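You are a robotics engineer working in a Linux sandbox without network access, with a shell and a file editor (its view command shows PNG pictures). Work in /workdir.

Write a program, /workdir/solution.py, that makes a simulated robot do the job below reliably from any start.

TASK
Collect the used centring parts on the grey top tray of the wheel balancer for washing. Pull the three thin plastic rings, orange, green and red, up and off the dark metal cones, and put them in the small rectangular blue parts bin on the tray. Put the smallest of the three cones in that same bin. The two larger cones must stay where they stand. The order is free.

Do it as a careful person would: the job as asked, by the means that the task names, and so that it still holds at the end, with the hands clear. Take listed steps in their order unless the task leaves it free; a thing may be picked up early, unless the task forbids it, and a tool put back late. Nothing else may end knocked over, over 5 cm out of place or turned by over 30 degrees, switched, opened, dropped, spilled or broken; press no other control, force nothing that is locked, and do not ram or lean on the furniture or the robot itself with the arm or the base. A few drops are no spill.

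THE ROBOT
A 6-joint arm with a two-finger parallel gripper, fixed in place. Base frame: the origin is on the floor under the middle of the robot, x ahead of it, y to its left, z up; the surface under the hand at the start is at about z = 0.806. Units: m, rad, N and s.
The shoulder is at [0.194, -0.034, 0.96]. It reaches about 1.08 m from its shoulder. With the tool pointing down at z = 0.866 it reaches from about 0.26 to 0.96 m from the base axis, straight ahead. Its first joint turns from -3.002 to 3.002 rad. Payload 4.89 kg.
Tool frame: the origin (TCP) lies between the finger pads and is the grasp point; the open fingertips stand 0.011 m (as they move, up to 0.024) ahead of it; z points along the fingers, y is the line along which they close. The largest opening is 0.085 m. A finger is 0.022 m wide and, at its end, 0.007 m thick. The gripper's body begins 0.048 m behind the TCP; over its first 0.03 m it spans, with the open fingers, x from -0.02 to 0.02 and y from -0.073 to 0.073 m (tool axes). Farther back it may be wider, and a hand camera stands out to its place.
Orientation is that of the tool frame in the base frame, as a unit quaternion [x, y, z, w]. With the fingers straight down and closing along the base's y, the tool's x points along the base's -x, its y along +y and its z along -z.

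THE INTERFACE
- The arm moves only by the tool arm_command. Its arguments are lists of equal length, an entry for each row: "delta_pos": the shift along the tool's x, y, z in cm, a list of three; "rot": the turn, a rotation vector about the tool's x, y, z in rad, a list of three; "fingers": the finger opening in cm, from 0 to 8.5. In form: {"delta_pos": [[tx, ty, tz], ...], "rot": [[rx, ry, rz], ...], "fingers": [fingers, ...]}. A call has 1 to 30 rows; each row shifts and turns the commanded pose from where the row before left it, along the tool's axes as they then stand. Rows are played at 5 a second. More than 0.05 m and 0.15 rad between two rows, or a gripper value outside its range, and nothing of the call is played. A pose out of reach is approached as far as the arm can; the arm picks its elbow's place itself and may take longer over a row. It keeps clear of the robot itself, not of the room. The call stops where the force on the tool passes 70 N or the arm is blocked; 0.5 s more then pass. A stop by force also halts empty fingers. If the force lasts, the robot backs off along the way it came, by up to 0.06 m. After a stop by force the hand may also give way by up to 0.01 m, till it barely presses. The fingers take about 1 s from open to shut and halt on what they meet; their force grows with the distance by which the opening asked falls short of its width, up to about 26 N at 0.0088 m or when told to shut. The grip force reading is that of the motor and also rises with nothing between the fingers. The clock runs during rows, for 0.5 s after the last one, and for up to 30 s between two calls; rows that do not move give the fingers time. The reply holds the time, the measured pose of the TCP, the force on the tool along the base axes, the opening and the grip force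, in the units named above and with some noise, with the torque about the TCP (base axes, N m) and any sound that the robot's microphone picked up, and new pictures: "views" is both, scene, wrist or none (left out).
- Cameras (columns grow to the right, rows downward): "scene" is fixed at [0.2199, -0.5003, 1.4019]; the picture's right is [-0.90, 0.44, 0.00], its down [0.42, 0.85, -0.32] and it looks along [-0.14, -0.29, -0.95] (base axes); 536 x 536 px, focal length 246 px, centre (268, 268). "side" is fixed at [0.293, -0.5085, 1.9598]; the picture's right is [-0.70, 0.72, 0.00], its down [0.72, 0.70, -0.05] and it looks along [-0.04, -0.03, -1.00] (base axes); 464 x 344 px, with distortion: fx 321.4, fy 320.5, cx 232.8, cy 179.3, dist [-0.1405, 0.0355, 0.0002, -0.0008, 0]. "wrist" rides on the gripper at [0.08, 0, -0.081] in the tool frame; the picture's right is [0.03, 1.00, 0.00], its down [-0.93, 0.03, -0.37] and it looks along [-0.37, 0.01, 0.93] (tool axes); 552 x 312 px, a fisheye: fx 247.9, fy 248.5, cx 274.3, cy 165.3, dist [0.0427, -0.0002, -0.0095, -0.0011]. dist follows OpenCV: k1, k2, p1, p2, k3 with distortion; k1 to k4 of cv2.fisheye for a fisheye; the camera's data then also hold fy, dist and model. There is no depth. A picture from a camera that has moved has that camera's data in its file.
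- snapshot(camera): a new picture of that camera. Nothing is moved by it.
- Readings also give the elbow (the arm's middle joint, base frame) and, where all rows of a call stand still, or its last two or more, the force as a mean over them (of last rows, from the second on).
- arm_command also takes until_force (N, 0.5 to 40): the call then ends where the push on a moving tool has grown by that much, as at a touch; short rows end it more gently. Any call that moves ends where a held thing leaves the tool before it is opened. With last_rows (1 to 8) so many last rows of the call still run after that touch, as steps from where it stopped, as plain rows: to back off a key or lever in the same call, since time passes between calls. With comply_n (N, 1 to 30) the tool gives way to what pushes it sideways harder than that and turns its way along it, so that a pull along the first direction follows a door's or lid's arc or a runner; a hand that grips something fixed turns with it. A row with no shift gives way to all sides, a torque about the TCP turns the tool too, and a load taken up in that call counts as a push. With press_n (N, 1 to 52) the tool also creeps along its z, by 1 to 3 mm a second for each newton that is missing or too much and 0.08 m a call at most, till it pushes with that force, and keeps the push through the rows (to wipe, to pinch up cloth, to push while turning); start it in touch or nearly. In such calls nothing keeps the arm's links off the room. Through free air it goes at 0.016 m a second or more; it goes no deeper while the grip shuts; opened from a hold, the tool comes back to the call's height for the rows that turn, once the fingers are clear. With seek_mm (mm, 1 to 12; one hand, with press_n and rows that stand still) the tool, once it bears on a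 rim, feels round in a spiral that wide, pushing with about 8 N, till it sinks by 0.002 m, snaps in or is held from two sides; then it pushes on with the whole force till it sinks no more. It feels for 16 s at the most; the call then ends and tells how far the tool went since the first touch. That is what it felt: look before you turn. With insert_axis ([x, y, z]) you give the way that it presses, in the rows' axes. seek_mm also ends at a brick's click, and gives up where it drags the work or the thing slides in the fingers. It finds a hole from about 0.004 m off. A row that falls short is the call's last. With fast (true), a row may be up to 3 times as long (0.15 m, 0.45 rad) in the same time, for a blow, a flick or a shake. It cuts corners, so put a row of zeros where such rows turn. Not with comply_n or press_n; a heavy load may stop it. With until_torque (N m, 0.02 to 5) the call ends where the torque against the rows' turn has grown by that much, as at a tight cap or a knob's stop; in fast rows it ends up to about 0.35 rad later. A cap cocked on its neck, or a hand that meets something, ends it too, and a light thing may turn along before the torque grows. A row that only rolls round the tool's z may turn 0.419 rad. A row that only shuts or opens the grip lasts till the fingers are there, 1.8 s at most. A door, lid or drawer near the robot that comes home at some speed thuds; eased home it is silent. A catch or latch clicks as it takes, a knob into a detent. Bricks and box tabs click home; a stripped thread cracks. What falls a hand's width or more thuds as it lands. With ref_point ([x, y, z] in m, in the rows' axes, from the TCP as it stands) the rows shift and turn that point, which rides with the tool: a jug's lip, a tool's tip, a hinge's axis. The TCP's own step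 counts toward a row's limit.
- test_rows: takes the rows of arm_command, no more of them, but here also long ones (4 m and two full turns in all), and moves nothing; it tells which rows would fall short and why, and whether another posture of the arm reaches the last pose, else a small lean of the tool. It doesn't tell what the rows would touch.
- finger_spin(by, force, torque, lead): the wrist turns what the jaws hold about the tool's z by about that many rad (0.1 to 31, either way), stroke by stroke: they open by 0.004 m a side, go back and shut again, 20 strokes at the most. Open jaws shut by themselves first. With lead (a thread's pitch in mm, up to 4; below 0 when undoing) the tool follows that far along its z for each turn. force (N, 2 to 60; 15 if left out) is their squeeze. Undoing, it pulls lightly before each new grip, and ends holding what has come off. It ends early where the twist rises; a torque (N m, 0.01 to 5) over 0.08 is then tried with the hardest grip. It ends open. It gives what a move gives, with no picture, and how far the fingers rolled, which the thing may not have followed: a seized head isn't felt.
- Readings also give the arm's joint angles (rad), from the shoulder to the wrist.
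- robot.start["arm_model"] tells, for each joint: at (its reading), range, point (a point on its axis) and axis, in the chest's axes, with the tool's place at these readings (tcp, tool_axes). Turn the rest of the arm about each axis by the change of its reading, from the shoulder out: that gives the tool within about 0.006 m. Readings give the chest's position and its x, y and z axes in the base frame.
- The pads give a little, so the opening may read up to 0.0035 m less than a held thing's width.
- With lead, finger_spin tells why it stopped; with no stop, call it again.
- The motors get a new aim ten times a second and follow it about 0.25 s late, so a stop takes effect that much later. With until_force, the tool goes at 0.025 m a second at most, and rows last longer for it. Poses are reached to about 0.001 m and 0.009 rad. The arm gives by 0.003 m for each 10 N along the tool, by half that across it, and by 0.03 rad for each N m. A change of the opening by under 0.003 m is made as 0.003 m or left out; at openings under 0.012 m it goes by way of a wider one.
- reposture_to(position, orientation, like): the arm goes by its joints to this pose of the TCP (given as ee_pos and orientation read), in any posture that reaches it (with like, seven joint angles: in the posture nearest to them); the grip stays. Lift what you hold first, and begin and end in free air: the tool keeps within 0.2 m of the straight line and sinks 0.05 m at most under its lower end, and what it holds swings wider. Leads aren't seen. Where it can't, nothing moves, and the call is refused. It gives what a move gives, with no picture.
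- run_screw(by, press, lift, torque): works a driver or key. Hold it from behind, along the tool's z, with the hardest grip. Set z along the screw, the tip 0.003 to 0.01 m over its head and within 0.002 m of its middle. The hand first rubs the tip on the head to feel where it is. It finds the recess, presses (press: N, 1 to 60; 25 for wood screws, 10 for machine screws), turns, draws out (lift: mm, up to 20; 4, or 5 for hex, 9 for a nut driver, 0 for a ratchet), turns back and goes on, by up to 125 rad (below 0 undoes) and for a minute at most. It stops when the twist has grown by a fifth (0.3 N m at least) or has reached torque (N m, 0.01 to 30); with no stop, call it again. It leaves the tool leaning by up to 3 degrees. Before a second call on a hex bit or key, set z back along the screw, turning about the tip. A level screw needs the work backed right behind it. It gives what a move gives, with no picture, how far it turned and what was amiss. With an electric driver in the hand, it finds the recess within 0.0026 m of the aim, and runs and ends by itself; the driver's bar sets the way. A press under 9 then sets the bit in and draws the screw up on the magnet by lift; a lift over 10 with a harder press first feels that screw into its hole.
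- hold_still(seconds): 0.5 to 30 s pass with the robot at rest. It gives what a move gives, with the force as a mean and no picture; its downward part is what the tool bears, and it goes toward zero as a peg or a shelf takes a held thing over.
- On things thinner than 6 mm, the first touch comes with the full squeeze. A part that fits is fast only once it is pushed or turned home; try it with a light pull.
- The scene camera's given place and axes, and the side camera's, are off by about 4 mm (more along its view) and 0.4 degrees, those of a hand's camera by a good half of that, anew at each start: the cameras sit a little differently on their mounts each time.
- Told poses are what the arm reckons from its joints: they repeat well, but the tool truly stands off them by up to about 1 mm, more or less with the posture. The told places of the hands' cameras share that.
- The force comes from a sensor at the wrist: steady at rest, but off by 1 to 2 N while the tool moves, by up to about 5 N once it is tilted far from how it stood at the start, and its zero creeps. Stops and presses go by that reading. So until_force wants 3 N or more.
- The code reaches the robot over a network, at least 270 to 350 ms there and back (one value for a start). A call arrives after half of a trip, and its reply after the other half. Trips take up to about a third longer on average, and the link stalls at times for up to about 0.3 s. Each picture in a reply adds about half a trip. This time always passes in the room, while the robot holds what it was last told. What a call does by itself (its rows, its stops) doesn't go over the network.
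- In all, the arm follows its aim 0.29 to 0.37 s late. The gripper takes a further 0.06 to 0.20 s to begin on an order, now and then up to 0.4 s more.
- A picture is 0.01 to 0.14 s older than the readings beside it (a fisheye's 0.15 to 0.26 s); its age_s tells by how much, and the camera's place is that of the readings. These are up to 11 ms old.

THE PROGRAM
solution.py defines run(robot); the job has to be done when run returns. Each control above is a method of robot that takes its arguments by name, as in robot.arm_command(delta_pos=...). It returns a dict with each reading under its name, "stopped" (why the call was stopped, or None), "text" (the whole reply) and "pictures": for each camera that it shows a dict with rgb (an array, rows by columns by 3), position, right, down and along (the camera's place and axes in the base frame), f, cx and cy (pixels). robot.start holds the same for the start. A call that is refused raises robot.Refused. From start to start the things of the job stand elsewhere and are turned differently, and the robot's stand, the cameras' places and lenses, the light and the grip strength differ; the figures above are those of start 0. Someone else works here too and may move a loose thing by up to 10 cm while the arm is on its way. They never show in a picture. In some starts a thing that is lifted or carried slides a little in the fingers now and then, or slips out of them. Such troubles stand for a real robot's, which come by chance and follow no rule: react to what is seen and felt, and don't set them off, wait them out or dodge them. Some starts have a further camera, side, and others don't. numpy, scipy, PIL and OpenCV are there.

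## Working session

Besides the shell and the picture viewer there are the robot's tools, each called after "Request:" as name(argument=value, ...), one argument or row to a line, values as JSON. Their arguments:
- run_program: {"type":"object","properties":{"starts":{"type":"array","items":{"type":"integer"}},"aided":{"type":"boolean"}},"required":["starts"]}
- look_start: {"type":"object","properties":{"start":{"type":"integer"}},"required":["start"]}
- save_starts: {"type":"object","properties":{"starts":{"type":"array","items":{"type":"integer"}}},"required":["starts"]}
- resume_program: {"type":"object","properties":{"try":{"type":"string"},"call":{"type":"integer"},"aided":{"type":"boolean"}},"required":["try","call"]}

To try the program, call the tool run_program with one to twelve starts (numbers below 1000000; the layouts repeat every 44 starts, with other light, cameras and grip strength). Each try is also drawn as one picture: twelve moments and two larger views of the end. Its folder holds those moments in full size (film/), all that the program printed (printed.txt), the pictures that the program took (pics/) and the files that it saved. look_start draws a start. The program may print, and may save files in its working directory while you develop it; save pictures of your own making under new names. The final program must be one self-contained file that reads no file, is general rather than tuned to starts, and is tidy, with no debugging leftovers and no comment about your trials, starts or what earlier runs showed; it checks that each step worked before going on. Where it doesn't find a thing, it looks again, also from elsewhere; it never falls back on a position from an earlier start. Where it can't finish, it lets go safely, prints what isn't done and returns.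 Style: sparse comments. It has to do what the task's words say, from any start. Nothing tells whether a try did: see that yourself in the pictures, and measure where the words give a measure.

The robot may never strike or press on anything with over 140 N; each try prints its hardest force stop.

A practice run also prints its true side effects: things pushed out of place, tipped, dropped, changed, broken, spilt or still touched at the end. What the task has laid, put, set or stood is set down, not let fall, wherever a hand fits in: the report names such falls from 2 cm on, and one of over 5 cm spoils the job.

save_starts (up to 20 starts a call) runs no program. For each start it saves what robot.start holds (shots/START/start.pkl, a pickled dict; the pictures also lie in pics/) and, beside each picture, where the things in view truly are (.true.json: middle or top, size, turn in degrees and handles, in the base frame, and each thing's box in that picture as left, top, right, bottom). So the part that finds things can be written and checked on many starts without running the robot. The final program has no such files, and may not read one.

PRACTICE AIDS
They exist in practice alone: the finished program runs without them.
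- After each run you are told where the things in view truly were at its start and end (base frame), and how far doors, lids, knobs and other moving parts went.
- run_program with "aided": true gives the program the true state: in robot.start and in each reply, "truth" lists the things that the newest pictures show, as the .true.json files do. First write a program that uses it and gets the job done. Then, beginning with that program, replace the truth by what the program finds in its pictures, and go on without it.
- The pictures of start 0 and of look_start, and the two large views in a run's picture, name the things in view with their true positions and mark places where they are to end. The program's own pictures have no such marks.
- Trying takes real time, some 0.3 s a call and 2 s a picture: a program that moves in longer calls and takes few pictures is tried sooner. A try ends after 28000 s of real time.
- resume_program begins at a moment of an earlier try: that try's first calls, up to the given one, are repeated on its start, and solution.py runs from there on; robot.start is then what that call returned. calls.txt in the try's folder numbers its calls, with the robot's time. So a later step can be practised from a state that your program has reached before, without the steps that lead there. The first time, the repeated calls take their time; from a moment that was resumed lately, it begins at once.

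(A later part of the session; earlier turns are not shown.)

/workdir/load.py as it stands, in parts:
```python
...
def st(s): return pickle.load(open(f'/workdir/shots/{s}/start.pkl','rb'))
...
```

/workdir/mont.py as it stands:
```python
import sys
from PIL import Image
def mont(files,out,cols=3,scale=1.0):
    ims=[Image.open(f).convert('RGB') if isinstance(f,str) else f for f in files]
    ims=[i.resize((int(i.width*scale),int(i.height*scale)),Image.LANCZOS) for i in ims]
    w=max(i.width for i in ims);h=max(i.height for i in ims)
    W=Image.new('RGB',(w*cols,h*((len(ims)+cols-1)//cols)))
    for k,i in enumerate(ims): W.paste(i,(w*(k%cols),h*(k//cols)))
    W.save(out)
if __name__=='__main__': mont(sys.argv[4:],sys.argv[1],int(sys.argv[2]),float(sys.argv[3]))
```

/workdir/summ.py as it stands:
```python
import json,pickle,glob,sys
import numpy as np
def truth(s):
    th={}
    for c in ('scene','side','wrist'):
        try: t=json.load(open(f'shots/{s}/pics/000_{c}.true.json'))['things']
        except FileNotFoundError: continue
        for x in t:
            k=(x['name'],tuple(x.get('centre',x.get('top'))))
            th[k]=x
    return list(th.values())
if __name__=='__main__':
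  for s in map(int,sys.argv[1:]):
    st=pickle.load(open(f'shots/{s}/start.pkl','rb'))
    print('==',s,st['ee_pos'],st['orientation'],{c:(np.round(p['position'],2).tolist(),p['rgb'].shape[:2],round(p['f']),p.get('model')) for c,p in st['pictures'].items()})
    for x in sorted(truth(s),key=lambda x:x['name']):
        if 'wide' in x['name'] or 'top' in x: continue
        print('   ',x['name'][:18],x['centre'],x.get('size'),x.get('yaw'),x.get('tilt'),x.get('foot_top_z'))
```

```bash
cd /workdir && cat src/30_arm.py src/40_plan.py
```

```text
# ---------------------------------------------------------------- arm

@dataclass
class Pose:
    """One pose of the tool, or many along the leading axis."""
    p: np.ndarray
    R: np.ndarray

    @classmethod
    def from_axes(cls, p, y, z):
        return cls(p, np.stack([np.cross(y, z), y, z], -1))

    def __getitem__(self, index):
        return Pose(self.p[index], self.R[index])

    @property
    def lean(self):
        return np.arccos(np.clip(-self.R[..., 2, 2], -1, 1))

    def world(self, pts):
        return pts @ np.swapaxes(self.R, -1, -2) + self.p[..., None, :]

    def shifted(self, by):
        return Pose(self.p + by, self.R)

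    def backed(self, by):
        return self.shifted(-by * self.R[..., 2])

    def carry(self, part):
        return part.moved(self.p, self.R)

    def in_hand(self, part):
        return part.moved(-self.R.T @ self.p, self.R.T)

    def line_to(self, goal, step=0.04):
        """Evenly spaced poses, one for each row of a straight move."""
        spin = Rot.from_matrix(self.R.T @ goal.R).as_rotvec()
        n = int(max(np.linalg.norm(goal.p - self.p) / step, np.linalg.norm(spin) / 0.14)) + 1
        return [Pose(self.p + t * (goal.p - self.p), self.R @ turn(spin, t)) for t in np.arange(1, n + 1) / n]


class Kinematics:
    """The arm's geometry, elbow up, with lengths from the arm's own model."""
    SWING, ROLL, NEAREST = 1.93, 2.95, 0.25

    def __init__(self, start):
        model = start["arm_model"]
        pts, side = np.array(model["point"])[[0, 1, 3, 4, 5]], np.array(model["axis"][1])
        self.base = pts[0] + start["chest position"]
        self.span = sum(np.linalg.norm(np.cross(pts[k + 1] - pts[k], side)) for k in (1, 2)) - 0.007
        self.offset = (pts[4] - pts[0]) @ side
        self.hand = (model["tcp"] - pts[4]) @ model["tool_axes"][2]
        self.wrist = np.linalg.norm(np.cross(model["tcp"] - pts[4], model["tool_axes"][2]))

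    def _wrist(self, p, z):
        """The first joint's angle, the axis of the fifth joint, and the three joints of the wrist."""
        last = p - self.hand * z
        d = last - self.base
        swing = np.arctan2(d[..., 1], d[..., 0]) - np.arcsin(np.clip(self.offset / flat_distance(d, 0), -1, 1))
        side = heading(swing + np.pi / 2)
        out = unit(np.cross(z, side))
        middle = last - self.wrist * out
        return swing, out, np.stack([middle - self.offset * side, middle, last], -2)

    def wrist_points(self, pose):
        return self._wrist(pose.p, pose.R[..., 2])[2]

    def roll(self, pose):
        x, z = pose.R[..., 0], pose.R[..., 2]
        out = self._wrist(pose.p, z)[1]
        return np.arctan2(dot(x, np.cross(out, z)), -dot(x, out))

    def rolled(self, p, z, roll):
        out = self._wrist(p, z)[1]
        x = np.sin(roll)[..., None] * np.cross(out, z) - np.cos(roll)[..., None] * out
        return Pose.from_axes(p, np.cross(z, x), z)

    def strain(self, pose):
        """A cost that grows toward the arm's limits and is infinite beyond them."""
        swing, _, wrist = self._wrist(pose.p, pose.R[..., 2])
        spare = np.stack([(self.span - np.linalg.norm(wrist[..., 0, :] - self.base, axis=-1)) / 0.015,
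                          (flat_distance(wrist[..., 2, :], self.base) - self.NEAREST) / 0.05,
                          (self.SWING - abs(swing)) / 0.05,
                          (self.ROLL - abs(self.roll(pose))) / 0.2])
        return np.where(spare.min(0) < 0, np.inf, 0.15 * np.sum(excess(1, spare) ** 2, 0))

    def within_reach(self, pose):
        """The pose, shifted toward or away from the base as far as the arm needs."""
        wrist = self.wrist_points(pose) - self.base
        far = excess(np.linalg.norm(wrist[..., 0, :], axis=-1), self.span)
        near = excess(self.NEAREST, flat_distance(wrist[..., 2, :], 0))
        return pose.shifted((near - 1.1 * far)[..., None] * unit(wrist[..., 2, :] * [1, 1, 0]))


class Arm:
    """Plays poses as rows, and keeps the latest readings."""

    def __init__(self, robot):
        self.robot = robot
        self.kin = Kinematics(robot.start)
        self._read(robot.start)
        self.opening = min(self.width, MAX_OPENING)

    def _read(self, reply):
        self.reply = reply
        self.pose = Pose(np.array(reply["ee_pos"], float), Rot.from_quat(reply["orientation"]).as_matrix())
        self.width = reply["width"]
        force = reply.get("mean force")
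        self.force = np.array(reply["contact_force"] if force is None else force, float)

    def _rows(self, poses):
        pairs = list(zip([self.pose] + poses, poses))
        return dict(delta_pos=[(100 * a.R.T @ (b.p - a.p)).tolist() for a, b in pairs],
                    rot=[Rot.from_matrix(a.R.T @ b.R).as_rotvec().tolist() for a, b in pairs],
                    fingers=[100 * float(self.opening)] * len(poses))

    def play(self, poses, guard=None, picture=False):
        """Goes through the poses; False if the arm was stopped or fell short."""
        poses = poses + poses[-1:] * (2 if picture else 1)
        for k in range(0, len(poses), 30):
            batch = poses[k:k + 30]
            options = {} if guard is None else {"until_force": guard}
            views = "wrist" if picture and k + 30 >= len(poses) else "none"
            self._read(self.robot.arm_command(**self._rows(batch), views=views, **options))
            twist = Rot.from_matrix(self.pose.R.T @ batch[-1].R).magnitude()
            if self.reply["stopped"] or np.linalg.norm(self.pose.p - batch[-1].p) > 0.015 or twist > 0.06:
                return False
        return True

    def move(self, goal, step=0.04, **options):
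        return self.play(self.pose.line_to(goal, step), **options)

    def feel(self, goal, force=3.5, slow_part=0.02):
        """Goes straight to the goal, slowly at the end; False if a touch ended it."""
        way = goal.p - self.pose.p
        near = goal.shifted(-unit(way) * min(slow_part, np.linalg.norm(way)))
        return self.play(self.pose.line_to(near, 0.012) + near.line_to(goal, 0.002), guard=force)

    def rest(self, rows=2, **options):
        return self.play([self.pose] * rows, **options)

    def grip(self, opening):
        self.opening = opening
        return self.rest(3)


# ---------------------------------------------------------------- planning

TRAVEL_HEIGHT = 0.098
APPROACH = 0.06
RING_OPENING, CONE_OPENING = 0.028, 0.04


@dataclass
class Grasp:
    pose: Pose
    opening: float
    held: Part
    cost: float


@dataclass
class Release:
    pose: Pose
    opening: float
    fall: float


def cheapest(known_cost, further_cost):
    """Index and cost of the best option; the further cost is reckoned only for those that can still win."""
    order = np.argsort(known_cost)[:min(np.isfinite(known_cost).sum(), 30000)]
    best, least = None, np.inf
    for ids in np.array_split(order, len(order) // 80 + 1):
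        if not len(ids) or known_cost[ids[0]] >= least:
            break
        cost = known_cost[ids] + further_cost(ids)
        if cost.min() < least:
            best, least = ids[cost.argmin()], cost.min()
    return best, least


def tightness(gap, least, ample):
    return np.where(gap < least, np.inf, 1.5 * (excess(ample, gap) / ample) ** 2)


def orientations(leans, rolls):
    """Tool axes for each roll, pointing down and leaning to twelve sides by each of the leans."""
    down = Pose.from_axes(None, heading(np.asarray(rolls) + np.pi / 2), np.tile(-UP, (len(rolls), 1))).R
    lean, side = lattice(np.radians(leans), np.arange(12) * np.pi / 6).T
    tips = Rot.from_rotvec(np.vstack([np.zeros(3), lean[:, None] * heading(side + rolls[0])])).as_matrix()
    return (tips[:, None] @ down).reshape(-1, 3, 3)


def wall_grasps(part):
    """Poses that pinch the part's wall, or its two faces; the part in the hand for each; and their costs."""
    ring, steep = part.is_ring, abs(part.axis[2]) < 0.6
    pitches = np.arange(-40, 41, 10) if ring else np.arange(-20, 21, 10)
    slants = [-16, -8, 0, 8, 16, 24] + [75, 90, 105] * int(steep)
    pasts = [0.007, 0.005, 0.0035, 0.002, 0.0005, -0.001] if ring else [0.006, 0.002, -0.002, -0.006]
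    face, around, pitch, slant, flip, past = lattice(
        (-1, 1), np.arange(24) * np.pi / 12, np.radians(pitches), np.radians(slants), (-1, 1), pasts).T[..., None]
    by_faces = slant > 1
    normal, outward = face * part.axis, heading(around[:, 0]) @ frame(part.axis, (0.01, 0, 1)).T
    tangent = np.cross(normal, outward)
    y = outward * np.cos(slant) - normal * np.sin(slant)
    z = tangent * np.sin(pitch) - (normal * np.cos(slant) + outward * np.sin(slant)) * np.cos(pitch)
    wall = part.radius - 0.004 if ring else part.radius + np.where(face > 0, 0.004, 0.005)
    offset = np.where(by_faces, part.radius - 0.005, wall) * outward - 0.01 * np.sin(pitch) * tangent * ring
    poses = Pose.from_axes(part.centre + offset + (past - tip_lead(0.012)) * z, flip * y, z)

    skew = slant - by_faces * np.pi / 2
    cost = 1.5 * pitch ** 2 + np.where(skew < 0, 8, 3) * skew ** 2 + 2.5 * by_faces
    cost = cost + ((pasts[0] - past) / (0.01 if ring else 0.014)) ** 2
    if ring and part.tilt < 0.2:
        cost = np.where(past > part.height / 2 - 0.001, np.inf, cost)

    def held(i):
        squared = turn(tangent[i], skew[i, 0])
        return poses[i].in_hand(replace(part, centre=part.centre + offset[i] - squared @ offset[i], axis=squared @ part.axis))

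    return poses, held, cost[:, 0]


class Planner:
    """Chooses poses and routes that the arm reaches and that keep the hand clear of the balancer and the things."""

    def __init__(self, arm, tray, camera):
        self.arm, self.kin, self.tray = arm, arm.kin, tray
        self.eye, self.eye_axes = camera

    def gap(self, sweep, pts, room, things=()):
        """For each option, the least distance of the points from anything but the floor over the poses of a sweep."""
        least = np.full(len(sweep[0].p), 0.02)
        for poses in sweep:
            live = least > 0
            world = poses[live].world(pts)
            gap = np.full(world.shape[:2], 0.04)
            local = self.tray.local(world)
            tests = [(self.tray.wall_distance, local[..., 2] < Tray.RIM + 0.03),
                     (self.tray.fixture_distance, abs(local[..., 1]) > 0.28)]
            tests += [(t.distance, flat_distance(world, t.centre) < t.extent + 0.03) for t in things]
            for distance, near in tests:
                if near.any():
                    gap[near] = np.minimum(gap[near], distance(world[near]))
            least[live] = np.minimum(least[live], (gap - room).min(1))
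        return least

    def wrist_gap(self, poses):
        wrist = self.kin.wrist_points(poses)
        return np.minimum(self.tray.fixture_distance(wrist), wrist[..., 2] - self.tray.centre[2] - 0.06).min(-1) - 0.06

    def lowest(self, poses, pts, room=0):
        return (poses.R[..., 2, :] @ pts.T - room).min(-1) + poses.p[..., 2] - self.tray.centre[2]

    def effort(self, poses):
        rolling = abs(self.kin.roll(poses) - self.kin.roll(self.arm.pose))
        return self.kin.strain(poses) + np.where(poses.lean < 1.1, 0.6 * poses.lean ** 2, np.inf) + 0.02 * rolling

    def route(self, goal, held=None, step=0.04):
        """Poses that rise above everything on the tray, cross to the goal and sink to it."""
        start, kin = self.arm.pose, self.kin
        pts = hand_shape(mm(self.arm.width))[0]
        pts = pts if held is None else np.vstack([pts, held.rims])
        rolls, zs = (kin.roll(start), kin.roll(goal)), (start.R[:, 2], goal.R[:, 2])
        turning = abs(rolls[1] - rolls[0]) + angle_between(*zs)
        n = 2 + int(max(np.linalg.norm(goal.p - start.p) / step, turning / 0.12) / 3)
        way = kin.rolled(np.linspace(start.p, goal.p, n), unit(np.linspace(*zs, n)), np.linspace(*rolls, n))
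        way = way.shifted(excess(TRAVEL_HEIGHT, self.lowest(way, pts))[:, None] * UP)
        for _ in range(30):
            way = kin.within_reach(way)
            close = np.minimum(self.tray.fixture_distance(way.world(pts)).min(1), self.wrist_gap(way)) < 0.03
            if not close.any():
                break
            way = way.shifted(0.005 * close[:, None] * (self.tray.axes[:, 1] + UP))
        stops = [start] + [way[i] for i in range(n)] + [goal]
        return [pose for a, b in zip(stops, stops[1:]) for pose in a.line_to(b, step)]

    def viewpoint(self, target, height, earlier=(), other_rolls=()):
        """A pose from which the hand's camera sees the target, from another side than the earlier views did."""
        axes = orientations((12, 24, 36), np.arange(12) * np.pi / 6)
        bearings = unit(lattice((-0.42, 0, 0.42), (-0.1,), (1,))) @ self.eye_axes
        i, j = lattice(range(len(axes)), range(len(bearings))).T
        sight = np.einsum("nij,nj->ni", axes[i], bearings[j])
        rise = self.tray.centre[2] + height - target[2]
        poses = Pose(target - sight * rise / np.maximum(-sight[:, 2:], 0.3) - axes[i] @ self.eye, axes[i])
        cost = self.effort(poses) + 2 * excess(angle_between(sight, -UP), 0.55) ** 2
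        cost += 0.1 * np.linalg.norm(poses.p - self.arm.pose.p, axis=1)
        for view in earlier:
            cost += 4 * excess(0.7, angle_between(sight, target - view.pos)) ** 2
        for roll in other_rolls:
            cost += 0.5 * (1 + np.cos(self.kin.roll(poses) - roll))
        pts, room = hand_shape(mm(self.arm.opening))

        def crowding(ids):
            gap = np.minimum(self.gap([poses[ids]], pts, room), self.wrist_gap(poses[ids]))
            return np.where((gap < 0.015) | (self.lowest(poses[ids], pts) < TRAVEL_HEIGHT), np.inf, 0)

        best, _ = cheapest(cost, crowding)
        return None if best is None else poses[best]

    def grasp(self, part, others, failed=()):
        poses, held, cost = wall_grasps(part)
        cost = cost + self.effort(poses) + self.kin.strain(poses.backed(APPROACH)) + self.kin.strain(poses.shifted(0.03 * UP))
        for pose in failed:
            cost = cost + 1.5 * np.exp(-np.sum((poses.p - pose.p) ** 2, 1) / 0.02 ** 2)
        found = []
        for opening, surcharge in ((RING_OPENING, 0), (0.02, 0.4)) if part.is_ring else ((CONE_OPENING, 0), (0.065, 1)):
            pts, room = hand_shape(mm(opening))
            usable = np.isfinite(cost)
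            usable[usable] = self.lowest(poses[usable], pts, room) > 0.001

            def crowding(ids):
                at = poses[ids]
                sweep = [at.backed(d) for d in (0.006, 0.02, 0.04, APPROACH)] + [at.backed(APPROACH).shifted(0.03 * UP)]
                resting = np.minimum(self.gap([at], pts, room, others), self.wrist_gap(at))
                own = np.min([part.distance(p.world(pts)).min(1) for p in (at, sweep[1])], 0)
                return (tightness(self.gap(sweep, pts, room, others), 0.001, 0.008) + tightness(own, 0.0005, 0.005)
                        + np.where(resting < 0.0005, np.inf, 0))

            limit = min([g.cost for g in found], default=np.inf)
            best, total = cheapest(np.where(usable & (cost + surcharge < limit), cost + surcharge, np.inf), crowding)
            if best is not None:
                found.append(Grasp(poses[best], opening, held(best), total))
        return min(found, key=lambda g: g.cost, default=None)

    def release(self, held, spots, spot_costs, others, yaw, leans=(6, 12, 18, 24, 30, 36)):
        """The pose that sets the held part down on one of the spots, as level and as low as there is room for."""
        axes = orientations(leans, yaw + np.arange(24) * np.pi / 12)
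        sag = -(axes[:, 2] @ (held.rims - held.centre).T).min(1)
        keep = sag < sag.min() + 0.02
        axes, sag = axes[keep], sag[keep]
        i, j, k = lattice(range(len(axes)), range(len(spots)), range(5)).T
        height = sag[i] + np.array([0, 0.004, 0.009, 0.016, 0.028])[k]
        poses = Pose(spots[j] + height[:, None] * UP - (axes @ held.centre)[i], axes[i])
        fall = height - held.height / 2
        cost = spot_costs[j] + 40 * fall + (fall / 0.015) ** 2 + self.effort(poses) + self.kin.strain(poses.shifted(0.07 * UP))
        opening = max(self.arm.width + 0.011, 0.016)
        pts, room = hand_shape(mm(opening))
        walls = [t for t in others if isinstance(t, Bin)]

        def crowding(ids):
            at = poses[ids]
            sweep = [at.shifted(d * UP) for d in (0.002, 0.02, 0.04, 0.06)]
            blocked = (self.lowest(at, pts, room) < 0) | (self.wrist_gap(at) < 0)
            return (tightness(self.gap(sweep, pts, room, others), 0.0015, 0.007) + np.where(blocked, np.inf, 0)
                    + tightness(self.gap([at], held.rims, 0, walls), 0, 0.003))

        best, _ = cheapest(cost, crowding)
        return None if best is None else Release(poses[best], opening, fall[best])
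```

```bash
cd /workdir && cat src/50_job.py dev/wrap.py; cat tr.py show.py hist.py load.py mk.sh
```

```text
# ---------------------------------------------------------------- the job

ORDER = ("orange ring", "green ring", "red ring", "small cone")
CLOSE, HIGH = 0.215, 0.36
SHORT_FALL, LONG_FALL = 0.019, 0.04


class GiveUp(Exception):
    pass


class Job:
    def __init__(self, robot):
        self.robot, self.arm = robot, Arm(robot)
        self.fixed_cameras = [c for c in robot.start["pictures"] if c != "wrist"]
        eye, axes = View(robot.start, "wrist").told
        start = self.arm.pose
        self.plan = Planner(self.arm, None, ((eye - start.p) @ start.R, axes @ start.R))
        self.mount = np.zeros(6)
        self.hues = {"red ring": (-25, 11.5), "orange ring": (11.5, 50), "green ring": (90, 170), "bin": (200, 245)}
        self.radii = dict(RING_RADII)
        self.bin = None
        self.last_seen = {}
        self.stored = {}
        self.held = None

    @property
    def tray(self):
        return self.plan.tray

    def on_floor(self, point, height=0.0):
        return np.array([point[0], point[1], self.tray.centre[2] + height])

    # ------------------------------------------------------------ looking

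    def fixed_views(self):
        views = [View(self.robot.snapshot(camera=c), c) for c in self.fixed_cameras]
        for view in views:
            view.read_colours(self.tray)
        return views

    def hand_view(self):
        if "wrist" not in (self.arm.reply.get("pictures") or {}):
            self.arm.rest(1, picture=True)
        view = View(self.arm.reply, "wrist")
        view.correct(self.mount)
        view.read_colours(self.tray)
        if self.held is not None and not self.held.is_ring:
            view.hide(self.arm.pose.carry(self.held))
        return view

    def travel(self, goal, picture=False):
        step = 0.04 if self.held is None else 0.03
        return self.arm.play(self.plan.route(goal, self.held, step), picture=picture)

    def look(self, target, height=CLOSE, earlier=(), other_rolls=()):
        """A picture of the target from the hand, or of a place on the way to it if it cannot be faced."""
        home = self.arm.kin.base + 0.6 * unit((self.tray.centre - self.arm.kin.base) * [1, 1, 0])
        for share in (0, 0.15, 0.3, 0.6, 1):
            pose = self.plan.viewpoint(target + share * (home - target) * [1, 1, 0], height, earlier, other_rolls)
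            if pose is not None:
                self.travel(pose, picture=True)
                break
        return self.hand_view()

    def spots(self, name, views):
        """Places where the thing may be, the likeliest first."""
        if name == "bin":
            return colour_spots(views, self.tray, self.hues[name], 0.05, 2e-3)
        if name in RING_RADII:
            return colour_spots(views, self.tray, self.hues[name], 0.03, 1e-4, 2)
        cones = find_cones(views, self.tray)
        return [cones[name].centre] if name in cones else []

    def leads(self, name):
        """Where the thing was last seen, then what the fixed cameras suggest, then what a round over the tray does."""
        if name in self.last_seen:
            yield self.last_seen[name]
            yield from self.spots(name, [self.look(self.last_seen[name], HIGH)])
        yield from self.spots(name, self.fixed_views())
        for place in self.tray.world(lattice((-0.25, 0, 0.25), (0.2, -0.18), (0,))):
            yield from self.spots(name, [self.look(place, HIGH)])

    def see_ring(self, name, views, near, within):
        """The ring as the views show it near a point, with the worst of its agreements with them."""
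        hues = self.hues[name]
        spots = [p for p in self.spots(name, views) if flat_distance(p, near) < within]
        ring = spots and fit_ring(name, Part.ring(name, spots[0], UP, self.radii[name]), views, hues, any_way=True)
        if not ring:
            return None, 0.0
        return ring, min(min(shown / 0.45, explained / 0.8) for shown, explained in (ring_agreement(ring, v, hues) for v in views))

    def see(self, name, views, near, within):
        if name in RING_RADII:
            ring, agreement = self.see_ring(name, views, near, within)
            return ring if agreement > (1 if len(views) > 1 else 0.5) else None
        return find_cones(views, self.tray, near, within, self.bin.scale).get(name)

    def locate(self, name):
        """The part and two close views that agree on it, or None."""
        for lead in self.leads(name):
            views = [self.look(lead)]
            for _ in range(3):
                rough = self.see(name, views[-1:], lead, 0.2)
                if rough is None:
                    break
                lead = self.on_floor(rough.centre, np.clip(rough.centre[2] - self.tray.centre[2], 0.005, 0.05))
                views.append(self.look(lead, earlier=views))
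                for other in views[-2::-1]:
                    part = self.see(name, [other, views[-1]], lead, 0.05)
                    if part is not None:
                        self.last_seen[name] = part.centre
                        return part, [other, views[-1]]
        return None

    def neighbours(self, name, near, views):
        """Everything else that the views show around a point."""
        things = [c for n, c in find_cones(views, self.tray, near, 0.2, self.bin.scale).items() if n != name]
        for other in set(RING_RADII) - {name} - set(self.stored):
            ring, agreement = self.see_ring(other, views, near, 0.16)
            things += [ring] * int(agreement > 0.6)
        if any(flat_distance(p, near) < 0.25 for p in self.spots("bin", views)):
            self.update_bin(views)
        return things + [self.bin]

    def update_bin(self, views, sized=True):
        """Fits the bin anew; False if the views do not show it well."""
        hues, tub, score = self.hues["bin"], None, 0
        if self.bin is not None:
            tub, score = fit_bin(self.bin, views, hues, sized=sized)
        if score < 0.93:
            for spot in self.spots("bin", views):
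                guess = Bin(self.on_floor(spot), 0, self.bin.scale if self.bin else USUAL_SCALE)
                tub, score = max((tub, score), fit_bin(guess, views, hues, any_way=True, sized=sized), key=lambda f: f[1])
        if score < 0.8 or max(sample(v.free, v.outline(tub.faces())).mean() for v in views) < 0.35:
            return False
        self.bin, self.last_seen["bin"] = tub, tub.centre + 0.04 * UP
        return True

    def find_bin(self):
        for lead in self.leads("bin"):
            first = self.look(lead, 0.29)
            for spot in self.spots("bin", [first]):
                if self.update_bin([first, self.look(spot, 0.29, [first])], sized=False):
                    return
        raise GiveUp("the blue bin was not found")

    # ------------------------------------------------------------ getting ready

    def survey(self):
        views = [View(self.robot.start, c) for c in self.fixed_cameras]
        tray = find_tray(views)
        for swing in (0.5, -0.5):
            if tray is None:
                base, pose = self.arm.kin.base, self.arm.pose
                aside = turn(UP, -np.sign(pose.p[1]) * swing)
                self.arm.move(Pose(base + aside @ (pose.p - base) + 0.05 * UP, aside @ pose.R), picture=True)
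                views = [View(self.robot.snapshot(camera=c), c) for c in self.fixed_cameras]
                tray = find_tray(views) or find_tray(views + [View(self.arm.reply, "wrist")])
        if tray is None:
            raise GiveUp("the balancer's tray was not found")
        self.plan.tray = tray
        for view in views:
            view.read_colours(tray)
        split = warm_split(views, tray)
        if split is not None:
            self.hues.update({"red ring": (-25, split), "orange ring": (split, 50)})
        for name in ORDER + ("bin",):
            for spot in self.spots(name, views)[:1]:
                self.last_seen[name] = spot

    def free_spots(self, near, views, radius):
        """Points of the floor around which the views show nothing but bare tray."""
        grid = bare_places(views, self.tray, radius)
        return grid[np.argsort(flat_distance(grid, near))]

    def touch_floor(self, near, views):
        """The height of the tray's floor, felt with the shut fingers."""
        arm, kin = self.arm, self.arm.kin
        for spot in self.free_spots(near, views, 0.05):
            above = kin.rolled(spot + (tip_lead(0) + 0.035) * UP, -UP, kin.roll(arm.pose))
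            if kin.strain(above) > 0.2:
                continue
            arm.opening = 0.0
            self.travel(above)
            touched = not arm.feel(above.shifted(-0.06 * UP), 3, 0.045)
            arm.rest()
            height = arm.pose.p[2] - tip_lead(0)
            arm.move(above)
            arm.opening = RING_OPENING
            return height if touched and abs(height - spot[2]) < 0.022 else None
        return None

    def calibrate(self):
        """Feels the floor's height, and learns from four views of a ring how the hand's camera sits."""
        def awkwardness(name):
            return abs(flat_distance(self.last_seen[name], self.arm.kin.base) - 0.6) if name in self.last_seen else 1

        self.arm.opening = RING_OPENING
        for name in 2 * sorted(RING_RADII, key=awkwardness):
            found = self.locate(name)
            if found is None:
                continue
            ring, views = found
            rolls = [self.arm.kin.roll(self.arm.pose)]
            for _ in range(2):
                views.append(self.look(ring.centre, earlier=views, other_rolls=rolls))
            ring = self.see(name, views, ring.centre, 0.05)
            floor = None if ring is None else self.touch_floor(ring.centre, views)
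            if floor is None:
                continue
            self.plan.tray = Tray(np.append(self.tray.centre[:2], floor), self.tray.yaw)
            self.mount = fit_mount(ring, views, self.hues[name], floor)
            for view in views:
                view.correct(self.mount)
            self.plan.tray = fit_tray(self.tray, views)
            return
        raise GiveUp("no ring could be measured")

    # ------------------------------------------------------------ picking

    def settled(self, ring, things):
        """A ring that lies about flat is taken to rest exactly on the floor or on a cone."""
        tops = [t.end(1)[2] for t in things if isinstance(t, Part) and flat_distance(t.centre, ring.centre) < t.narrow]
        for level in [self.tray.centre[2]] + tops:
            if ring.tilt < 0.08 and abs(ring.end(-1)[2] - level) < 0.003:
                return replace(ring, centre=np.append(ring.centre[:2], level + ring.height / 2), axis=UP)
        return ring

    def still_there(self, name, part, view):
        if part.is_ring:
            again = fit_ring(name, part, [view], self.hues[name], within=part.wide + 0.02, trust=(0.004, 0.003, 0.3, 0.0005))
            if again is None or ring_agreement(again, view, self.hues[name])[0] < 0.35:
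                return False
        else:
            score, _, again = fit_upright_cone([name], part.end(-1), [view], self.bin.scale)
            if score < 0.15:
                return False
        return np.linalg.norm(np.cross(again.centre - part.centre, unit(part.centre - view.pos))) < 0.004

    def holding(self):
        return self.arm.width > (0.0012 if self.held.is_ring else 0.006)

    def pick(self, name, part, grasp):
        """Takes the part up; False if it has moved or does not come along."""
        arm = self.arm
        hover = grasp.pose.backed(APPROACH)
        arm.opening = grasp.opening
        rise = excess(TRAVEL_HEIGHT - 0.01, self.plan.lowest(hover, hand_shape(mm(grasp.opening))[0]))
        if not self.travel(arm.kin.within_reach(hover.shifted(rise * UP)), picture=True):
            return False
        if not self.still_there(name, part, self.hand_view()):
            return False
        if arm.move(hover, 0.012, guard=5):
            arm.feel(grasp.pose)
        if np.linalg.norm(arm.pose.p - grasp.pose.p) < (0.003 if part.is_ring else 0.008):
            arm.grip(0.0)
            self.held = grasp.held
            if self.holding():
                arm.move(arm.pose.shifted(0.03 * UP), 0.005, guard=15)
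                arm.rest()
            if self.holding():
                return True
            self.held = None
            arm.grip(grasp.opening)
        arm.move(arm.pose.backed(0.04), 0.015)
        return False

    # ------------------------------------------------------------ placing

    def view_with_load(self, name):
        """A picture from the hand, from which a held ring's place in the fingers is taken anew."""
        view, hand = self.hand_view(), self.arm.pose
        part = hand.carry(self.held)
        if part.is_ring:
            hues = self.hues[name]
            ring = fit_ring(name, part, [view], hues, on_tray=False, within=part.wide + 0.02, trust=(0.004, 0.003, 0.3, 0.0003))
            if ring is not None and min(ring_agreement(ring, view, hues, on_tray=False)) > 0.6:
                part, self.held = ring, hand.in_hand(ring)
        else:
            view.hide(part)
        return view

    def level_in_bin(self, spot, part):
        """The height at which the part would rest at a spot of the bin, in the bin's frame."""
        under = [p for p in self.stored.values() if flat_distance(p.centre, spot) < 0.85 * (p.wide + part.wide)]
        return max([p.end(1)[2] for p in under], default=Bin.FLOOR)

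    def bin_spots(self):
        """Places for the held part and their costs: two rings go side by side, the rest on top of the wider one."""
        part, below = self.held, list(self.stored.values())
        slack = excess((Bin.HALF - Bin.WALL) * self.bin.scale - 0.003, part.wide)
        if len(below) < 2 and part.is_ring:
            wanted = -slack * (np.sign(below[0].centre[:2]) if below else 1)
        else:
            along = max(below, key=lambda p: p.wide).centre[1] if below else 0
            wanted = np.clip([0, along * (0.7 if part.is_ring else 1)], -slack, slack)
        flat = np.vstack([lattice(np.linspace(-1, 1, 3), np.linspace(-1, 1, 7)) * slack, wanted])
        spots = [(x, y, self.level_in_bin((x, y, 0), part)) for x, y in flat]
        return self.bin.world(spots), (np.linalg.norm(flat - wanted, axis=1) / 0.03) ** 1.5

    def set_down(self, release, greatest_fall):
        """Lowers the held part till it rests and lets go; if it is stopped too high, it is lifted again."""
        arm = self.arm
        above = arm.pose
        beyond = 0.003 if self.held.is_ring else self.plan.lowest(release.pose, self.held.rims) + 0.003
        arm.feel(release.pose.shifted(-beyond * UP), slow_part=beyond + 0.02)
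        if release.fall + arm.pose.p[2] - release.pose.p[2] > greatest_fall and self.holding():
            arm.move(above, 0.015)
        else:
            self.let_go(release.opening)

    def let_go(self, opening):
        arm = self.arm
        arm.grip(opening)
        self.held = None
        arm.move(arm.kin.within_reach(arm.pose.shifted(0.04 * UP)), 0.01)

    def carry_over(self, name, release, picture=False):
        """Brings the held part above the place of its release; False if it does not get there."""
        rise = TRAVEL_HEIGHT - self.plan.lowest(release.pose, self.held.rims)
        arrived = self.travel(self.arm.kin.within_reach(release.pose.shifted(rise * UP)), picture)
        self.last_seen[name] = self.on_floor(self.arm.pose.carry(self.held).centre, 0.02)
        if not self.holding():
            self.held = None
        return arrived and self.held is not None

    def lay_down(self, name, spots, others):
        """Lays the held part on the bare tray, as flat as the arm can, to take it anew."""
        costs = np.linspace(0, 0.3, len(spots)) + 5 * excess(flat_distance(spots, self.arm.kin.base), 0.8)
        release = self.plan.release(self.held, spots, costs, others, 0.0, (15, 30, 45, 55, 62))
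        if release is not None and self.carry_over(name, release):
            self.set_down(release, LONG_FALL)

    def place(self, name, greatest_fall):
        """Sets the held part into the bin, after a last look from above; it stays in the hand if that fails."""
        def plan():
            release = self.plan.release(self.held, *self.bin_spots(), [self.bin], self.bin.yaw)
            return release if release is not None and release.fall < greatest_fall else None

        for _ in range(3):
            release = self.held and plan()
            if not release or not self.carry_over(name, release, picture=True):
                return
            if not self.update_bin([self.view_with_load(name)]):
                self.find_bin()
            release = plan()
            if release and self.carry_over(name, release):
                self.set_down(release, greatest_fall)

    def in_bin(self, name):
        """Looks into the bin, and notes the part if it lies there."""
        view = self.look(self.bin.centre + 0.02 * UP, 0.25)
        if not self.update_bin([view]):
            self.find_bin()
            view = self.look(self.bin.centre + 0.02 * UP, 0.25)
        part = find_in_bin(name, self.bin, view, self.hues, self.radii)
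        if part is not None:
            spot = self.bin.local(part.centre)
            spot[2] = self.level_in_bin(spot, part) + part.height / 2
            self.stored[name] = replace(part, centre=spot, axis=UP)
        return part is not None

    def collect(self, name):
        failed = []
        for attempt in range(6):
            self.arm.opening = RING_OPENING
            found = self.locate(name)
            if found is None:
                return
            part, views = found
            others = self.neighbours(name, part.centre, views)
            if self.bin.holds(part.centre) and self.in_bin(name):
                return
            if part.is_ring:
                part, self.radii[name] = self.settled(part, others), part.radius
            grasp = self.plan.grasp(part, others, failed)
            if grasp is None:
                return
            if not self.pick(name, part, grasp):
                failed.append(grasp.pose)
                continue
            self.place(name, SHORT_FALL)
            if self.held is not None and abs(self.held.axis[2]) < 0.95 and attempt < 3:
                self.lay_down(name, self.free_spots(part.centre, views, part.wide + 0.02)[:120:10], others)
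                if self.held is None:
                    continue
            self.place(name, LONG_FALL)
            if self.held is not None:
                raise GiveUp(f"the {name} could not be set into the bin")
            if self.in_bin(name):
                return

    def work(self):
        self.survey()
        self.calibrate()
        self.find_bin()
        for name in 2 * ORDER:
            if name not in self.stored:
                self.collect(name)

    def withdraw(self):
        """Sets down whatever is still held and lifts the hand clear."""
        arm = self.arm
        if self.held is not None:
            arm.feel(arm.pose.shifted(-self.plan.lowest(arm.pose, self.held.rims) * UP))
            self.let_go(arm.width + 0.012)
        if self.tray is not None:
            rise = excess(0.16, self.plan.lowest(arm.pose, hand_shape(mm(arm.width))[0]))
            arm.move(arm.kin.within_reach(arm.pose.shifted(rise * UP)), 0.02)


def run(robot):
    job = Job(robot)
    try:
        job.work()
    except (GiveUp, robot.Refused) as reason:
        print(f"Stopped: {reason}")
    job.withdraw()
    missing = [name for name in ORDER if name not in job.stored]
    print("Not in the bin: " + ", ".join(missing) if missing else "The three rings and the small cone are in the bin.")


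# ---- development logging
import pickle, time, traceback
np.set_printoptions(precision=3, suppress=True, linewidth=200)
_T = {}
_LOG = []
_OUT = []
def _say(*a):
    _OUT.append(' '.join(str(x) for x in a))
def _note(r):
    for x in r.get('truth') or []:
        if 'centre' not in x: continue
        if x['name'] == 'hub ring':
            _T['ring%.4f' % x['size'][0]] = x
        for k, n in (('eighty', 'small cone'), ('hundred mill', 'middle cone'), ('twenty', 'large cone'), ('bin', 'bin')):
            if k in x['name']: _T[n] = x
def _true(name):
    if name in RING_RADII:
        ks = sorted(k for k in _T if k.startswith('ring'))
        return _T[ks[('orange ring', 'green ring', 'red ring').index(name)]] if len(ks) == 3 else None
    return _T.get(name)
def _fmt(x):
    if isinstance(x, Part): return 'Part(%s t%.0f r%.1f)' % (np.round(x.centre, 4).tolist(), np.degrees(x.tilt), 1e3 * x.wide)
    if isinstance(x, Bin): return 'Bin(%s y%.0f s%.3f)' % (x.centre, np.degrees(wrap(x.yaw)), x.scale)
    if isinstance(x, Pose): return 'Pose(%s l%.0f)' % (x.p, np.degrees(x.lean))
    if isinstance(x, Grasp): return 'Grasp(%s o%.0f held %s c%.2f)' % (_fmt(x.pose), 1e3 * x.opening, _fmt(x.held), x.cost)
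    if isinstance(x, Release): return 'Release(%s fall %.0f)' % (_fmt(x.pose), 1e3 * x.fall)
    if isinstance(x, View): return 'V%d' % getattr(x, 'n', -1)
    if isinstance(x, (list, tuple)): return '[' + ' '.join(_fmt(y) for y in x) + ']'
    if isinstance(x, np.ndarray) and x.size > 6: return 'arr'
    if isinstance(x, float): return '%.4f' % x
    return str(x)
class _Robot:
    def __init__(self, r):
        self.r = r; self.start = r.start; self.Refused = r.Refused; self.n = 0
        _note(r.start); r.start['n'] = 0; _LOG.append(r.start)
    def __getattr__(self, k):
        f = getattr(self.r, k)
        def g(**kw):
            r = f(**kw); self.n += 1; r['n'] = self.n; _note(r)
            _LOG.append(r)
            if r.get('stopped') or 'out of reach' in r['text']:
                _say('   #%d STOP' % self.n, (r.get('stopped') or r['text'])[:110], r.get('ee_pos'), r.get('contact_force'))
            return r
        return g
_depth = [0]
def _trace(cls, name, extra=None, args=True):
    f = getattr(cls, name)
    def g(self, *a, **k):
        t = time.process_time(); _depth[0] += 1
        try: r = f(self, *a, **k)
        finally: _depth[0] -= 1
        _say(' ' * _depth[0] + '#%d' % _R[0].n, name, _fmt(a) if args else '', '->', _fmt(r), extra(self, a, r) if extra else '', '(%.1fs)' % (time.process_time() - t))
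        return r
    setattr(cls, name, g)
_vi = View.__init__
def _vinit(self, reply, camera):
    _vi(self, reply, camera); self.n = reply.get('n', -1)
View.__init__ = _vinit
def _err(name, part):
    t = _true(name)
    return '' if t is None or part is None else 'ERR %s tilt %s size %s' % (np.round(1e3 * (part.centre - t['centre']), 1), t.get('tilt'), t['size'])
_trace(Job, 'survey', lambda s, a, r: (s.hues['red ring'], s.tray))
_trace(Job, 'locate', lambda s, a, r: _err(a[0], r and r[0]))
_trace(Job, 'see_ring')
_trace(Job, 'touch_floor', args=False)
_trace(Job, 'calibrate', lambda s, a, r: (1e3 * s.mount, s.tray))
_trace(Job, 'neighbours', args=False)
_trace(Job, 'update_bin', lambda s, a, r: _fmt(s.bin) + (' ERR %s %.1f' % (np.round(1e3 * (s.bin.centre - _T['bin']['centre'])[:2], 1), np.degrees(wrap(s.bin.yaw - np.radians(_T['bin']['yaw'])))) if 'bin' in _T and s.bin else ''))
_trace(Job, 'still_there', args=False)
_trace(Job, 'pick', lambda s, a, r: 'w %.4f F %s' % (s.arm.width, s.arm.force), args=False)
_trace(Job, 'view_with_load', lambda s, a, r: _fmt(s.held) + ' w %.4f ' % s.arm.width + _err(a[0], s.arm.pose.carry(s.held)), args=False)
_trace(Job, 'set_down', args=False)
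_trace(Job, 'lay_down', args=False)
_trace(Job, 'in_bin', lambda s, a, r: _fmt(s.stored.get(a[0])) + (_err(a[0], Pose(s.bin.centre, s.bin.axes).carry(s.stored[a[0]])) if r else ''))
_trace(Planner, 'grasp', args=False)
_trace(Planner, 'release', args=False)
_trace(Arm, 'feel', lambda s, a, r: 'off %s' % np.round(1e3 * (s.pose.p - a[0].p), 1), args=False)
_trace(Arm, 'grip', lambda s, a, r: 'w %.4f F %s' % (s.width, s.force))
_R = [None]
_run = run
def run(robot):
    _R[0] = _Robot(robot)
    try:
        _run(_R[0])
    except Exception:
        _say(traceback.format_exc()); print(traceback.format_exc()[-600:])
    open('trace.txt', 'w').write('\n'.join(_OUT) + '\n')
    pickle.dump([{k: v for k, v in r.items() if k != 'text'} for r in _LOG], open('log.pkl', 'wb'))
import sys,re
for d in sys.argv[1:]:
    print('=====',d)
    for l in open(d+'/trace.txt'):
        l=l.strip()
        if ' see_ring ' in l or ' survey ' in l or 'still_there  -> True' in l or 'set_down  -> True' in l or 'the force on the tool changed' in l: continue
        if ' grip ' in l: continue
        m=re.search(r'update_bin.*True.*ERR \[([^\]]*)\]',l)
        if m and max(abs(float(x)) for x in m.group(1).split())<2: continue
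        l=re.sub(r'\(0\.\ds\)','',l); l=re.sub(r'Pose\(\[[^\]]*\] ','(',l); l=re.sub(r'size \[.*?\]','',l); l=re.sub(r'Tray\(.*','',l)
        if 'locate' in l: l=re.sub(r'Part\(\[[^\]]*\] ','(',l)
        if 'neighbours' in l: l=re.sub(r'Bin\(.*?\)','',l); l=re.sub(r'Part\(\[[^\]]*\] ','(',l)
        l=re.sub(r'Part\(\[([^\]]*)\]',lambda m:'('+' '.join('%.0f'%(1e3*float(x)) for x in m.group(1).split(',')),l)
        l=re.sub(r' +',' ',l).replace(' -> ',' ').replace('[ ','[')
        print(l[:150], end='\n' if 'in_bin' in l or 'calibrate' in l or 'pick' in l else ' ')
    print()
from load import *
L=pickle.load(open(sys.argv[1]+'/log.pkl','rb'))
by={r['n']:r for r in L}
ims=[]
for n in sys.argv[4:]:
    p=by[int(n)]['pictures']; p=p.get('wrist') or list(p.values())[0]
    im=gam(p['rgb'],0.8).copy(); cv2.putText(im,n,(5,20),0,0.7,(255,255,0),2); ims.append(Image.fromarray(im))
mont(ims,'pics/m.png',int(sys.argv[2]),float(sys.argv[3]))
from load import *
L=pickle.load(open(sys.argv[1]+'/log.pkl','rb')); a,b=int(sys.argv[3]),int(sys.argv[4])
for r in L:
    if a<=r['n']<=b and 'ee_pos' in r:
        print(r['n'],r['clock'],r['ee_pos'],r['width'],r['contact_force'],[(x['centre'],x['tilt'],x['yaw']) for x in r.get('truth') or [] if sys.argv[2] in x['name'] and 'centre' in x], 'PIC' if r.get('pictures') else '',(r['stopped'] or '')[:60])
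import glob,os,sys,pickle,json,time
os.chdir('/workdir')
from summ import truth
from mont import mont
from PIL import Image
for f in sorted(glob.glob('/workdir/src/*.py')): exec(compile(open(f).read(),f,'exec'))
np.set_printoptions(precision=4,suppress=True,linewidth=200)
def st(s): return pickle.load(open(f'/workdir/shots/{s}/start.pkl','rb'))
def gam(im,g=0.6): return (255*(np.clip(im,0,255)/255.)**g).astype(np.uint8)
def named(T):
    T=[x for x in T if 'top' not in x]; o={}
    for n,x in zip(('orange ring','green ring','red ring'),sorted([x for x in T if x['name']=='hub ring'],key=lambda x:x['size'][0])): o[n]=x
    for x in T:
        for k,n in (('eighty','small cone'),('hundred mill','middle cone'),('twenty','large cone'),('bin','bin')):
            if k in x['name']: o[n]=x
    return o
HUES={'orange ring':(11.5,50),'red ring':(-25,11.5),'green ring':(90,170),'bin':(200,245)}
import re
def runlog(d):
    L=pickle.load(open(d+'/log.pkl','rb')); by={r['n']:r for r in L}
    t=[l for l in open(d+'/trace.txt') if ' calibrate ' in l][0]
    a=re.findall(r'array\(\[([^\]]*)\]',t); mount=np.array(eval(a[0]))/1e3
    tray=Tray(np.array(eval(a[1])),float(re.search(r'yaw=np.float64\(([^)]*)',t).group(1)))
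    def V(n):
        v=View(by[n],'wrist'); v.correct(mount); v.read_colours(tray); v.n=n; return v
    return by,V,tray,mount
cd /workdir; cat src/*.py dev/wrap.py > solution.py; python3 -m py_compile solution.py
```

```bash
cd /workdir && ls runs/ && ls runs/011_start13 && python3 tr.py runs/011_start13 | cut -c1-900 && sed -n 1,60p runs/011_start13/calls.txt | cut -c1-220 | tail -25
```

```text
004_start0
005_start0
006_start0
007_start0
008_start1
008_start13
008_start31
008_start32
009_start0
010_start1
010_start2
010_start3
010_start4
011_start13
011_start20
011_start31
011_start38
011_start42
011_start6
calls.txt
film
film.png
log.pkl
pics
printed.txt
solution.py
trace.txt
===== runs/011_start13
#2 locate [green ring] [(t0 r36.7) [V1 V2]] ERR [-4.7 -3. 2. ] tilt 0  #7 feel False off [-0.4 0.6 20.5]  #9 touch_floor 0.8055  #9 calibrate [] None (array([0.171, 0.344, 3.145, 0.285, -0.529, -0.508]), 
#13 locate [orange ring] [(t5 r30.7) [V12 V13]] ERR [1.3 -2.6 0.3] tilt 180  #13 neighbours [(t0 r37.0) ]  #13 grasp Grasp((l15) o28 held (2 24 23 t10 r30.7) c0.35)  #16 feel True off [0.3 -0.1 -0. ]  #18 STOP clock: 64.5 ee_pos: [0.0224, -0.3673, 0.8498] orientation: [0.347, 0.929, 0.032, -0.124] contact_force: [0.6, [0.0224, -0.3673, 0.8498] [0.6, 0.4, -0.4] #19 pick True w 0.0040 F [0.61 0.59 -0.42] 
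#19 release Release((l6) fall 2)  #20 STOP clock: 67.5 ee_pos: [0.0224, -0.3673, 0.8497] orientation: [0.347, 0.929, 0.032, -0.124] contact_force: [0.4, [0.0224, -0.3673, 0.8497] [0.4, 0.4, -0.4] #20 release Release((l6) fall 2)  #21 STOP clock: 69.1 ee_pos: [0.0224, -0.3673, 0.8497] orientation: [0.347, 0.929, 0.032, -0.124] contact_force: [0.8, [0.0224, -0.3673, 0.8497] [0.8, 0.5, -0.5] #22 feel True off [0. 0.2 0.2]  #24 STOP clock: 75.8 ee_pos: [0.0226, -0.3672, 0.8559] orientation: [0.347, 0.929, 0.032, -0.124] contact_force: [0.6, [0.0226, -0.3672, 0.8559] [0.6, 0.5, 0.0] #25 STOP clock: 77.0 ee_pos: [0.0226, -0.3671, 0.8557] orientation: [0.347, 0.929, 0.032, -0.124] contact_force: [0.3, [0.0226, -0.3671, 0.8557] [0.3, 0.9, -0.3] 
1 6.6 s arm_command
2 9.9 s arm_command
3 17.3 s arm_command
4 19.0 s arm_command
5 22.2 s arm_command
6 25.9 s arm_command
7 30.3 s arm_command
8 31.9 s arm_command
9 33.2 s arm_command
10 36.9 s arm_command
11 40.7 s arm_command
12 43.6 s arm_command
13 48.7 s arm_command
14 52.5 s arm_command
15 55.0 s arm_command
16 59.8 s arm_command
17 62.6 s arm_command
18 64.5 s arm_command
19 66.1 s arm_command
20 67.5 s arm_command
21 69.1 s arm_command
22 72.2 s arm_command
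23 74.2 s arm_command
24 75.8 s arm_command
25 77.0 s arm_command
```

```bash
cd /workdir && python3 - <<'E'
from load import *
for s in range(0,44):
    S=st(s); p=S['pictures']
    print(s, np.round(p['scene']['position'],2), np.round(p['side']['position'],2) if 'side' in p else None, np.round(S['ee_pos'],2), S['joint angles'][0])
E
```

```text
0 [ 0.22 -0.5   1.4 ] [ 0.29 -0.51  1.96] [ 0.05 -0.57  1.09] -1.82
1 [ 0.22 -0.5   1.58] [ 0.84 -0.44  1.87] [ 0.52 -0.22  1.21] -0.709
2 [ 0.05 -0.5   1.41] [ 0.38 -0.54  1.91] [ 0.43 -0.29  1.12] -0.948
3 [ 0.22 -0.65  1.56] [ 0.59 -0.4   1.85] [-0.14 -0.76  1.07] -1.991
4 [ 0.22 -0.65  1.57] [ 0.64 -0.62  1.92] [-0.15 -0.76  1.07] -2.011
5 [ 0.4  -0.65  1.56] [ 0.36 -0.79  1.91] [ 0.02 -0.54  1.15] -1.888
6 [ 0.22 -0.5   1.56] [ 0.86 -0.11  1.93] [0.45 0.19 1.12] 0.136
7 [ 0.22 -0.5   1.57] [ 0.63 -0.61  1.89] [-0.13 -0.76  1.08] -1.99
8 [ 0.05 -0.65  1.4 ] [ 0.54 -0.88  1.8 ] [ 0.31 -0.47  1.17] -1.332
9 [ 0.4  -0.5   1.41] [ 0.66 -0.63  1.89] [ 0.12 -0.5   1.09] -1.712
10 [ 0.05 -0.65  1.56] [ 0.33 -0.63  1.94] [ 0.18 -0.4   1.18] -1.599
11 [ 0.05 -0.65  1.56] [ 0.55 -0.59  1.96] [-0.03 -0.56  1.18] -1.972
12 [0.22 0.5  1.57] [0.85 0.54 1.88] [ 0.52 -0.02  1.15] -0.326
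13 [ 0.4 -0.5  1.4] [ 0.27 -0.69  1.88] [ 0.43 -0.2   1.11] -0.81
14 [ 0.4  -0.65  1.4 ] [0.64 0.14 1.88] [0.33 0.36 1.14] 0.627
15 [ 0.22 -0.65  1.57] [0.66 0.29 1.87] [0.43 0.21 1.19] 0.185
16 [ 0.4  -0.65  1.57] [ 0.8  -0.29  1.92] [ 0.25 -0.5   1.18] -1.456
17 [ 0.22 -0.65  1.56] [ 0.52 -0.6   1.96] [ 0.32 -0.32  1.18] -1.234
18 [ 0.4  -0.5   1.57] [ 0.37 -0.66  1.86] [ 0.07 -0.44  1.13] -1.861
19 [ 0.05 -0.65  1.57] [ 0.7  -0.41  1.96] [-0.18 -0.76  1.11] -2.042
20 [ 0.4  -0.5   1.56] [ 0.59 -0.72  2.01] [ 0.03 -0.55  1.15] -1.876
21 [ 0.05 -0.5   1.4 ] [ 0.64 -0.59  1.93] [ 0.29 -0.35  1.19] -1.321
22 [ 0.22 -0.65  1.56] [ 0.55 -0.74  1.87] [ 0.19 -0.53  1.13] -1.585
23 [ 0.22 -0.5   1.56] [ 0.44 -0.6   1.84] [ 0.13 -0.46  1.18] -1.714
24 [ 0.4 -0.5  1.4] [ 0.24 -0.62  1.92] [ 0.5  -0.24  1.17] -0.768
25 [0.05 0.65 1.57] [0.65 0.61 1.9 ] [0.52 0.28 1.11] 0.293
26 [0.4  0.65 1.56] [ 0.65 -0.68  1.85] [ 0.56 -0.3   1.11] -0.777
27 [ 0.22 -0.5   1.56] [ 0.12 -0.63  1.83] [ 0.37 -0.4   1.09] -1.187
28 [ 0.05 -0.65  1.41] [ 0.45 -0.73  1.96] [ 0.17 -0.49  1.15] -1.611
29 [ 0.22 -0.65  1.56] [ 0.21 -0.65  1.88] [ 0.44 -0.39  1.15] -1.056
30 [ 0.4  -0.65  1.57] [ 0.28 -0.72  1.9 ] [ 0.17 -0.44  1.19] -1.634
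31 [ 0.4  -0.65  1.56] [ 0.63 -0.21  1.86] [ 0.05 -0.52  1.09] -1.843
32 [ 0.4  -0.65  1.41] [ 0.74 -0.34  1.91] [ 0.15 -0.54  1.12] -1.651
33 [ 0.05 -0.5   1.41] [ 0.09 -0.7   1.85] [ 0.45 -0.34  1.1 ] -0.979
34 [ 0.4  -0.5   1.56] [ 0.49 -0.39  1.88] [-0.12 -0.77  1.07] -1.967
35 [ 0.05 -0.5   1.41] [ 0.52 -0.37  1.86] [ 0.41 -0.24  1.13] -0.925
36 [ 0.05 -0.65  1.57] [ 0.53 -0.78  1.9 ] [-0.02 -0.53  1.19] -1.981
37 [ 0.4  -0.65  1.56] [ 0.37 -1.02  1.84] [-0.05 -0.56  1.09] -1.998
38 [ 0.4  -0.65  1.56] [ 0.7  -0.73  1.85] [ 0.13 -0.54  1.16] -1.696
39 [ 0.4  -0.65  1.56] [ 0.33 -0.7   1.89] [ 0.3  -0.5   1.14] -1.365
40 [ 0.4  -0.5   1.56] [ 0.61 -0.63  1.88] [ 0.14 -0.54  1.17] -1.679
41 [ 0.05 -0.5   1.57] [ 0.54 -0.52  1.96] [ 0.32 -0.35  1.12] -1.244
42 [0.22 0.65 1.4 ] [ 0.4  -0.47  2.07] [ 0.48 -0.03  1.23] -0.396
43 [0.4  0.65 1.56] [ 0.38 -0.74  1.99] [-0.33 -0.7   1.12] -2.25
```

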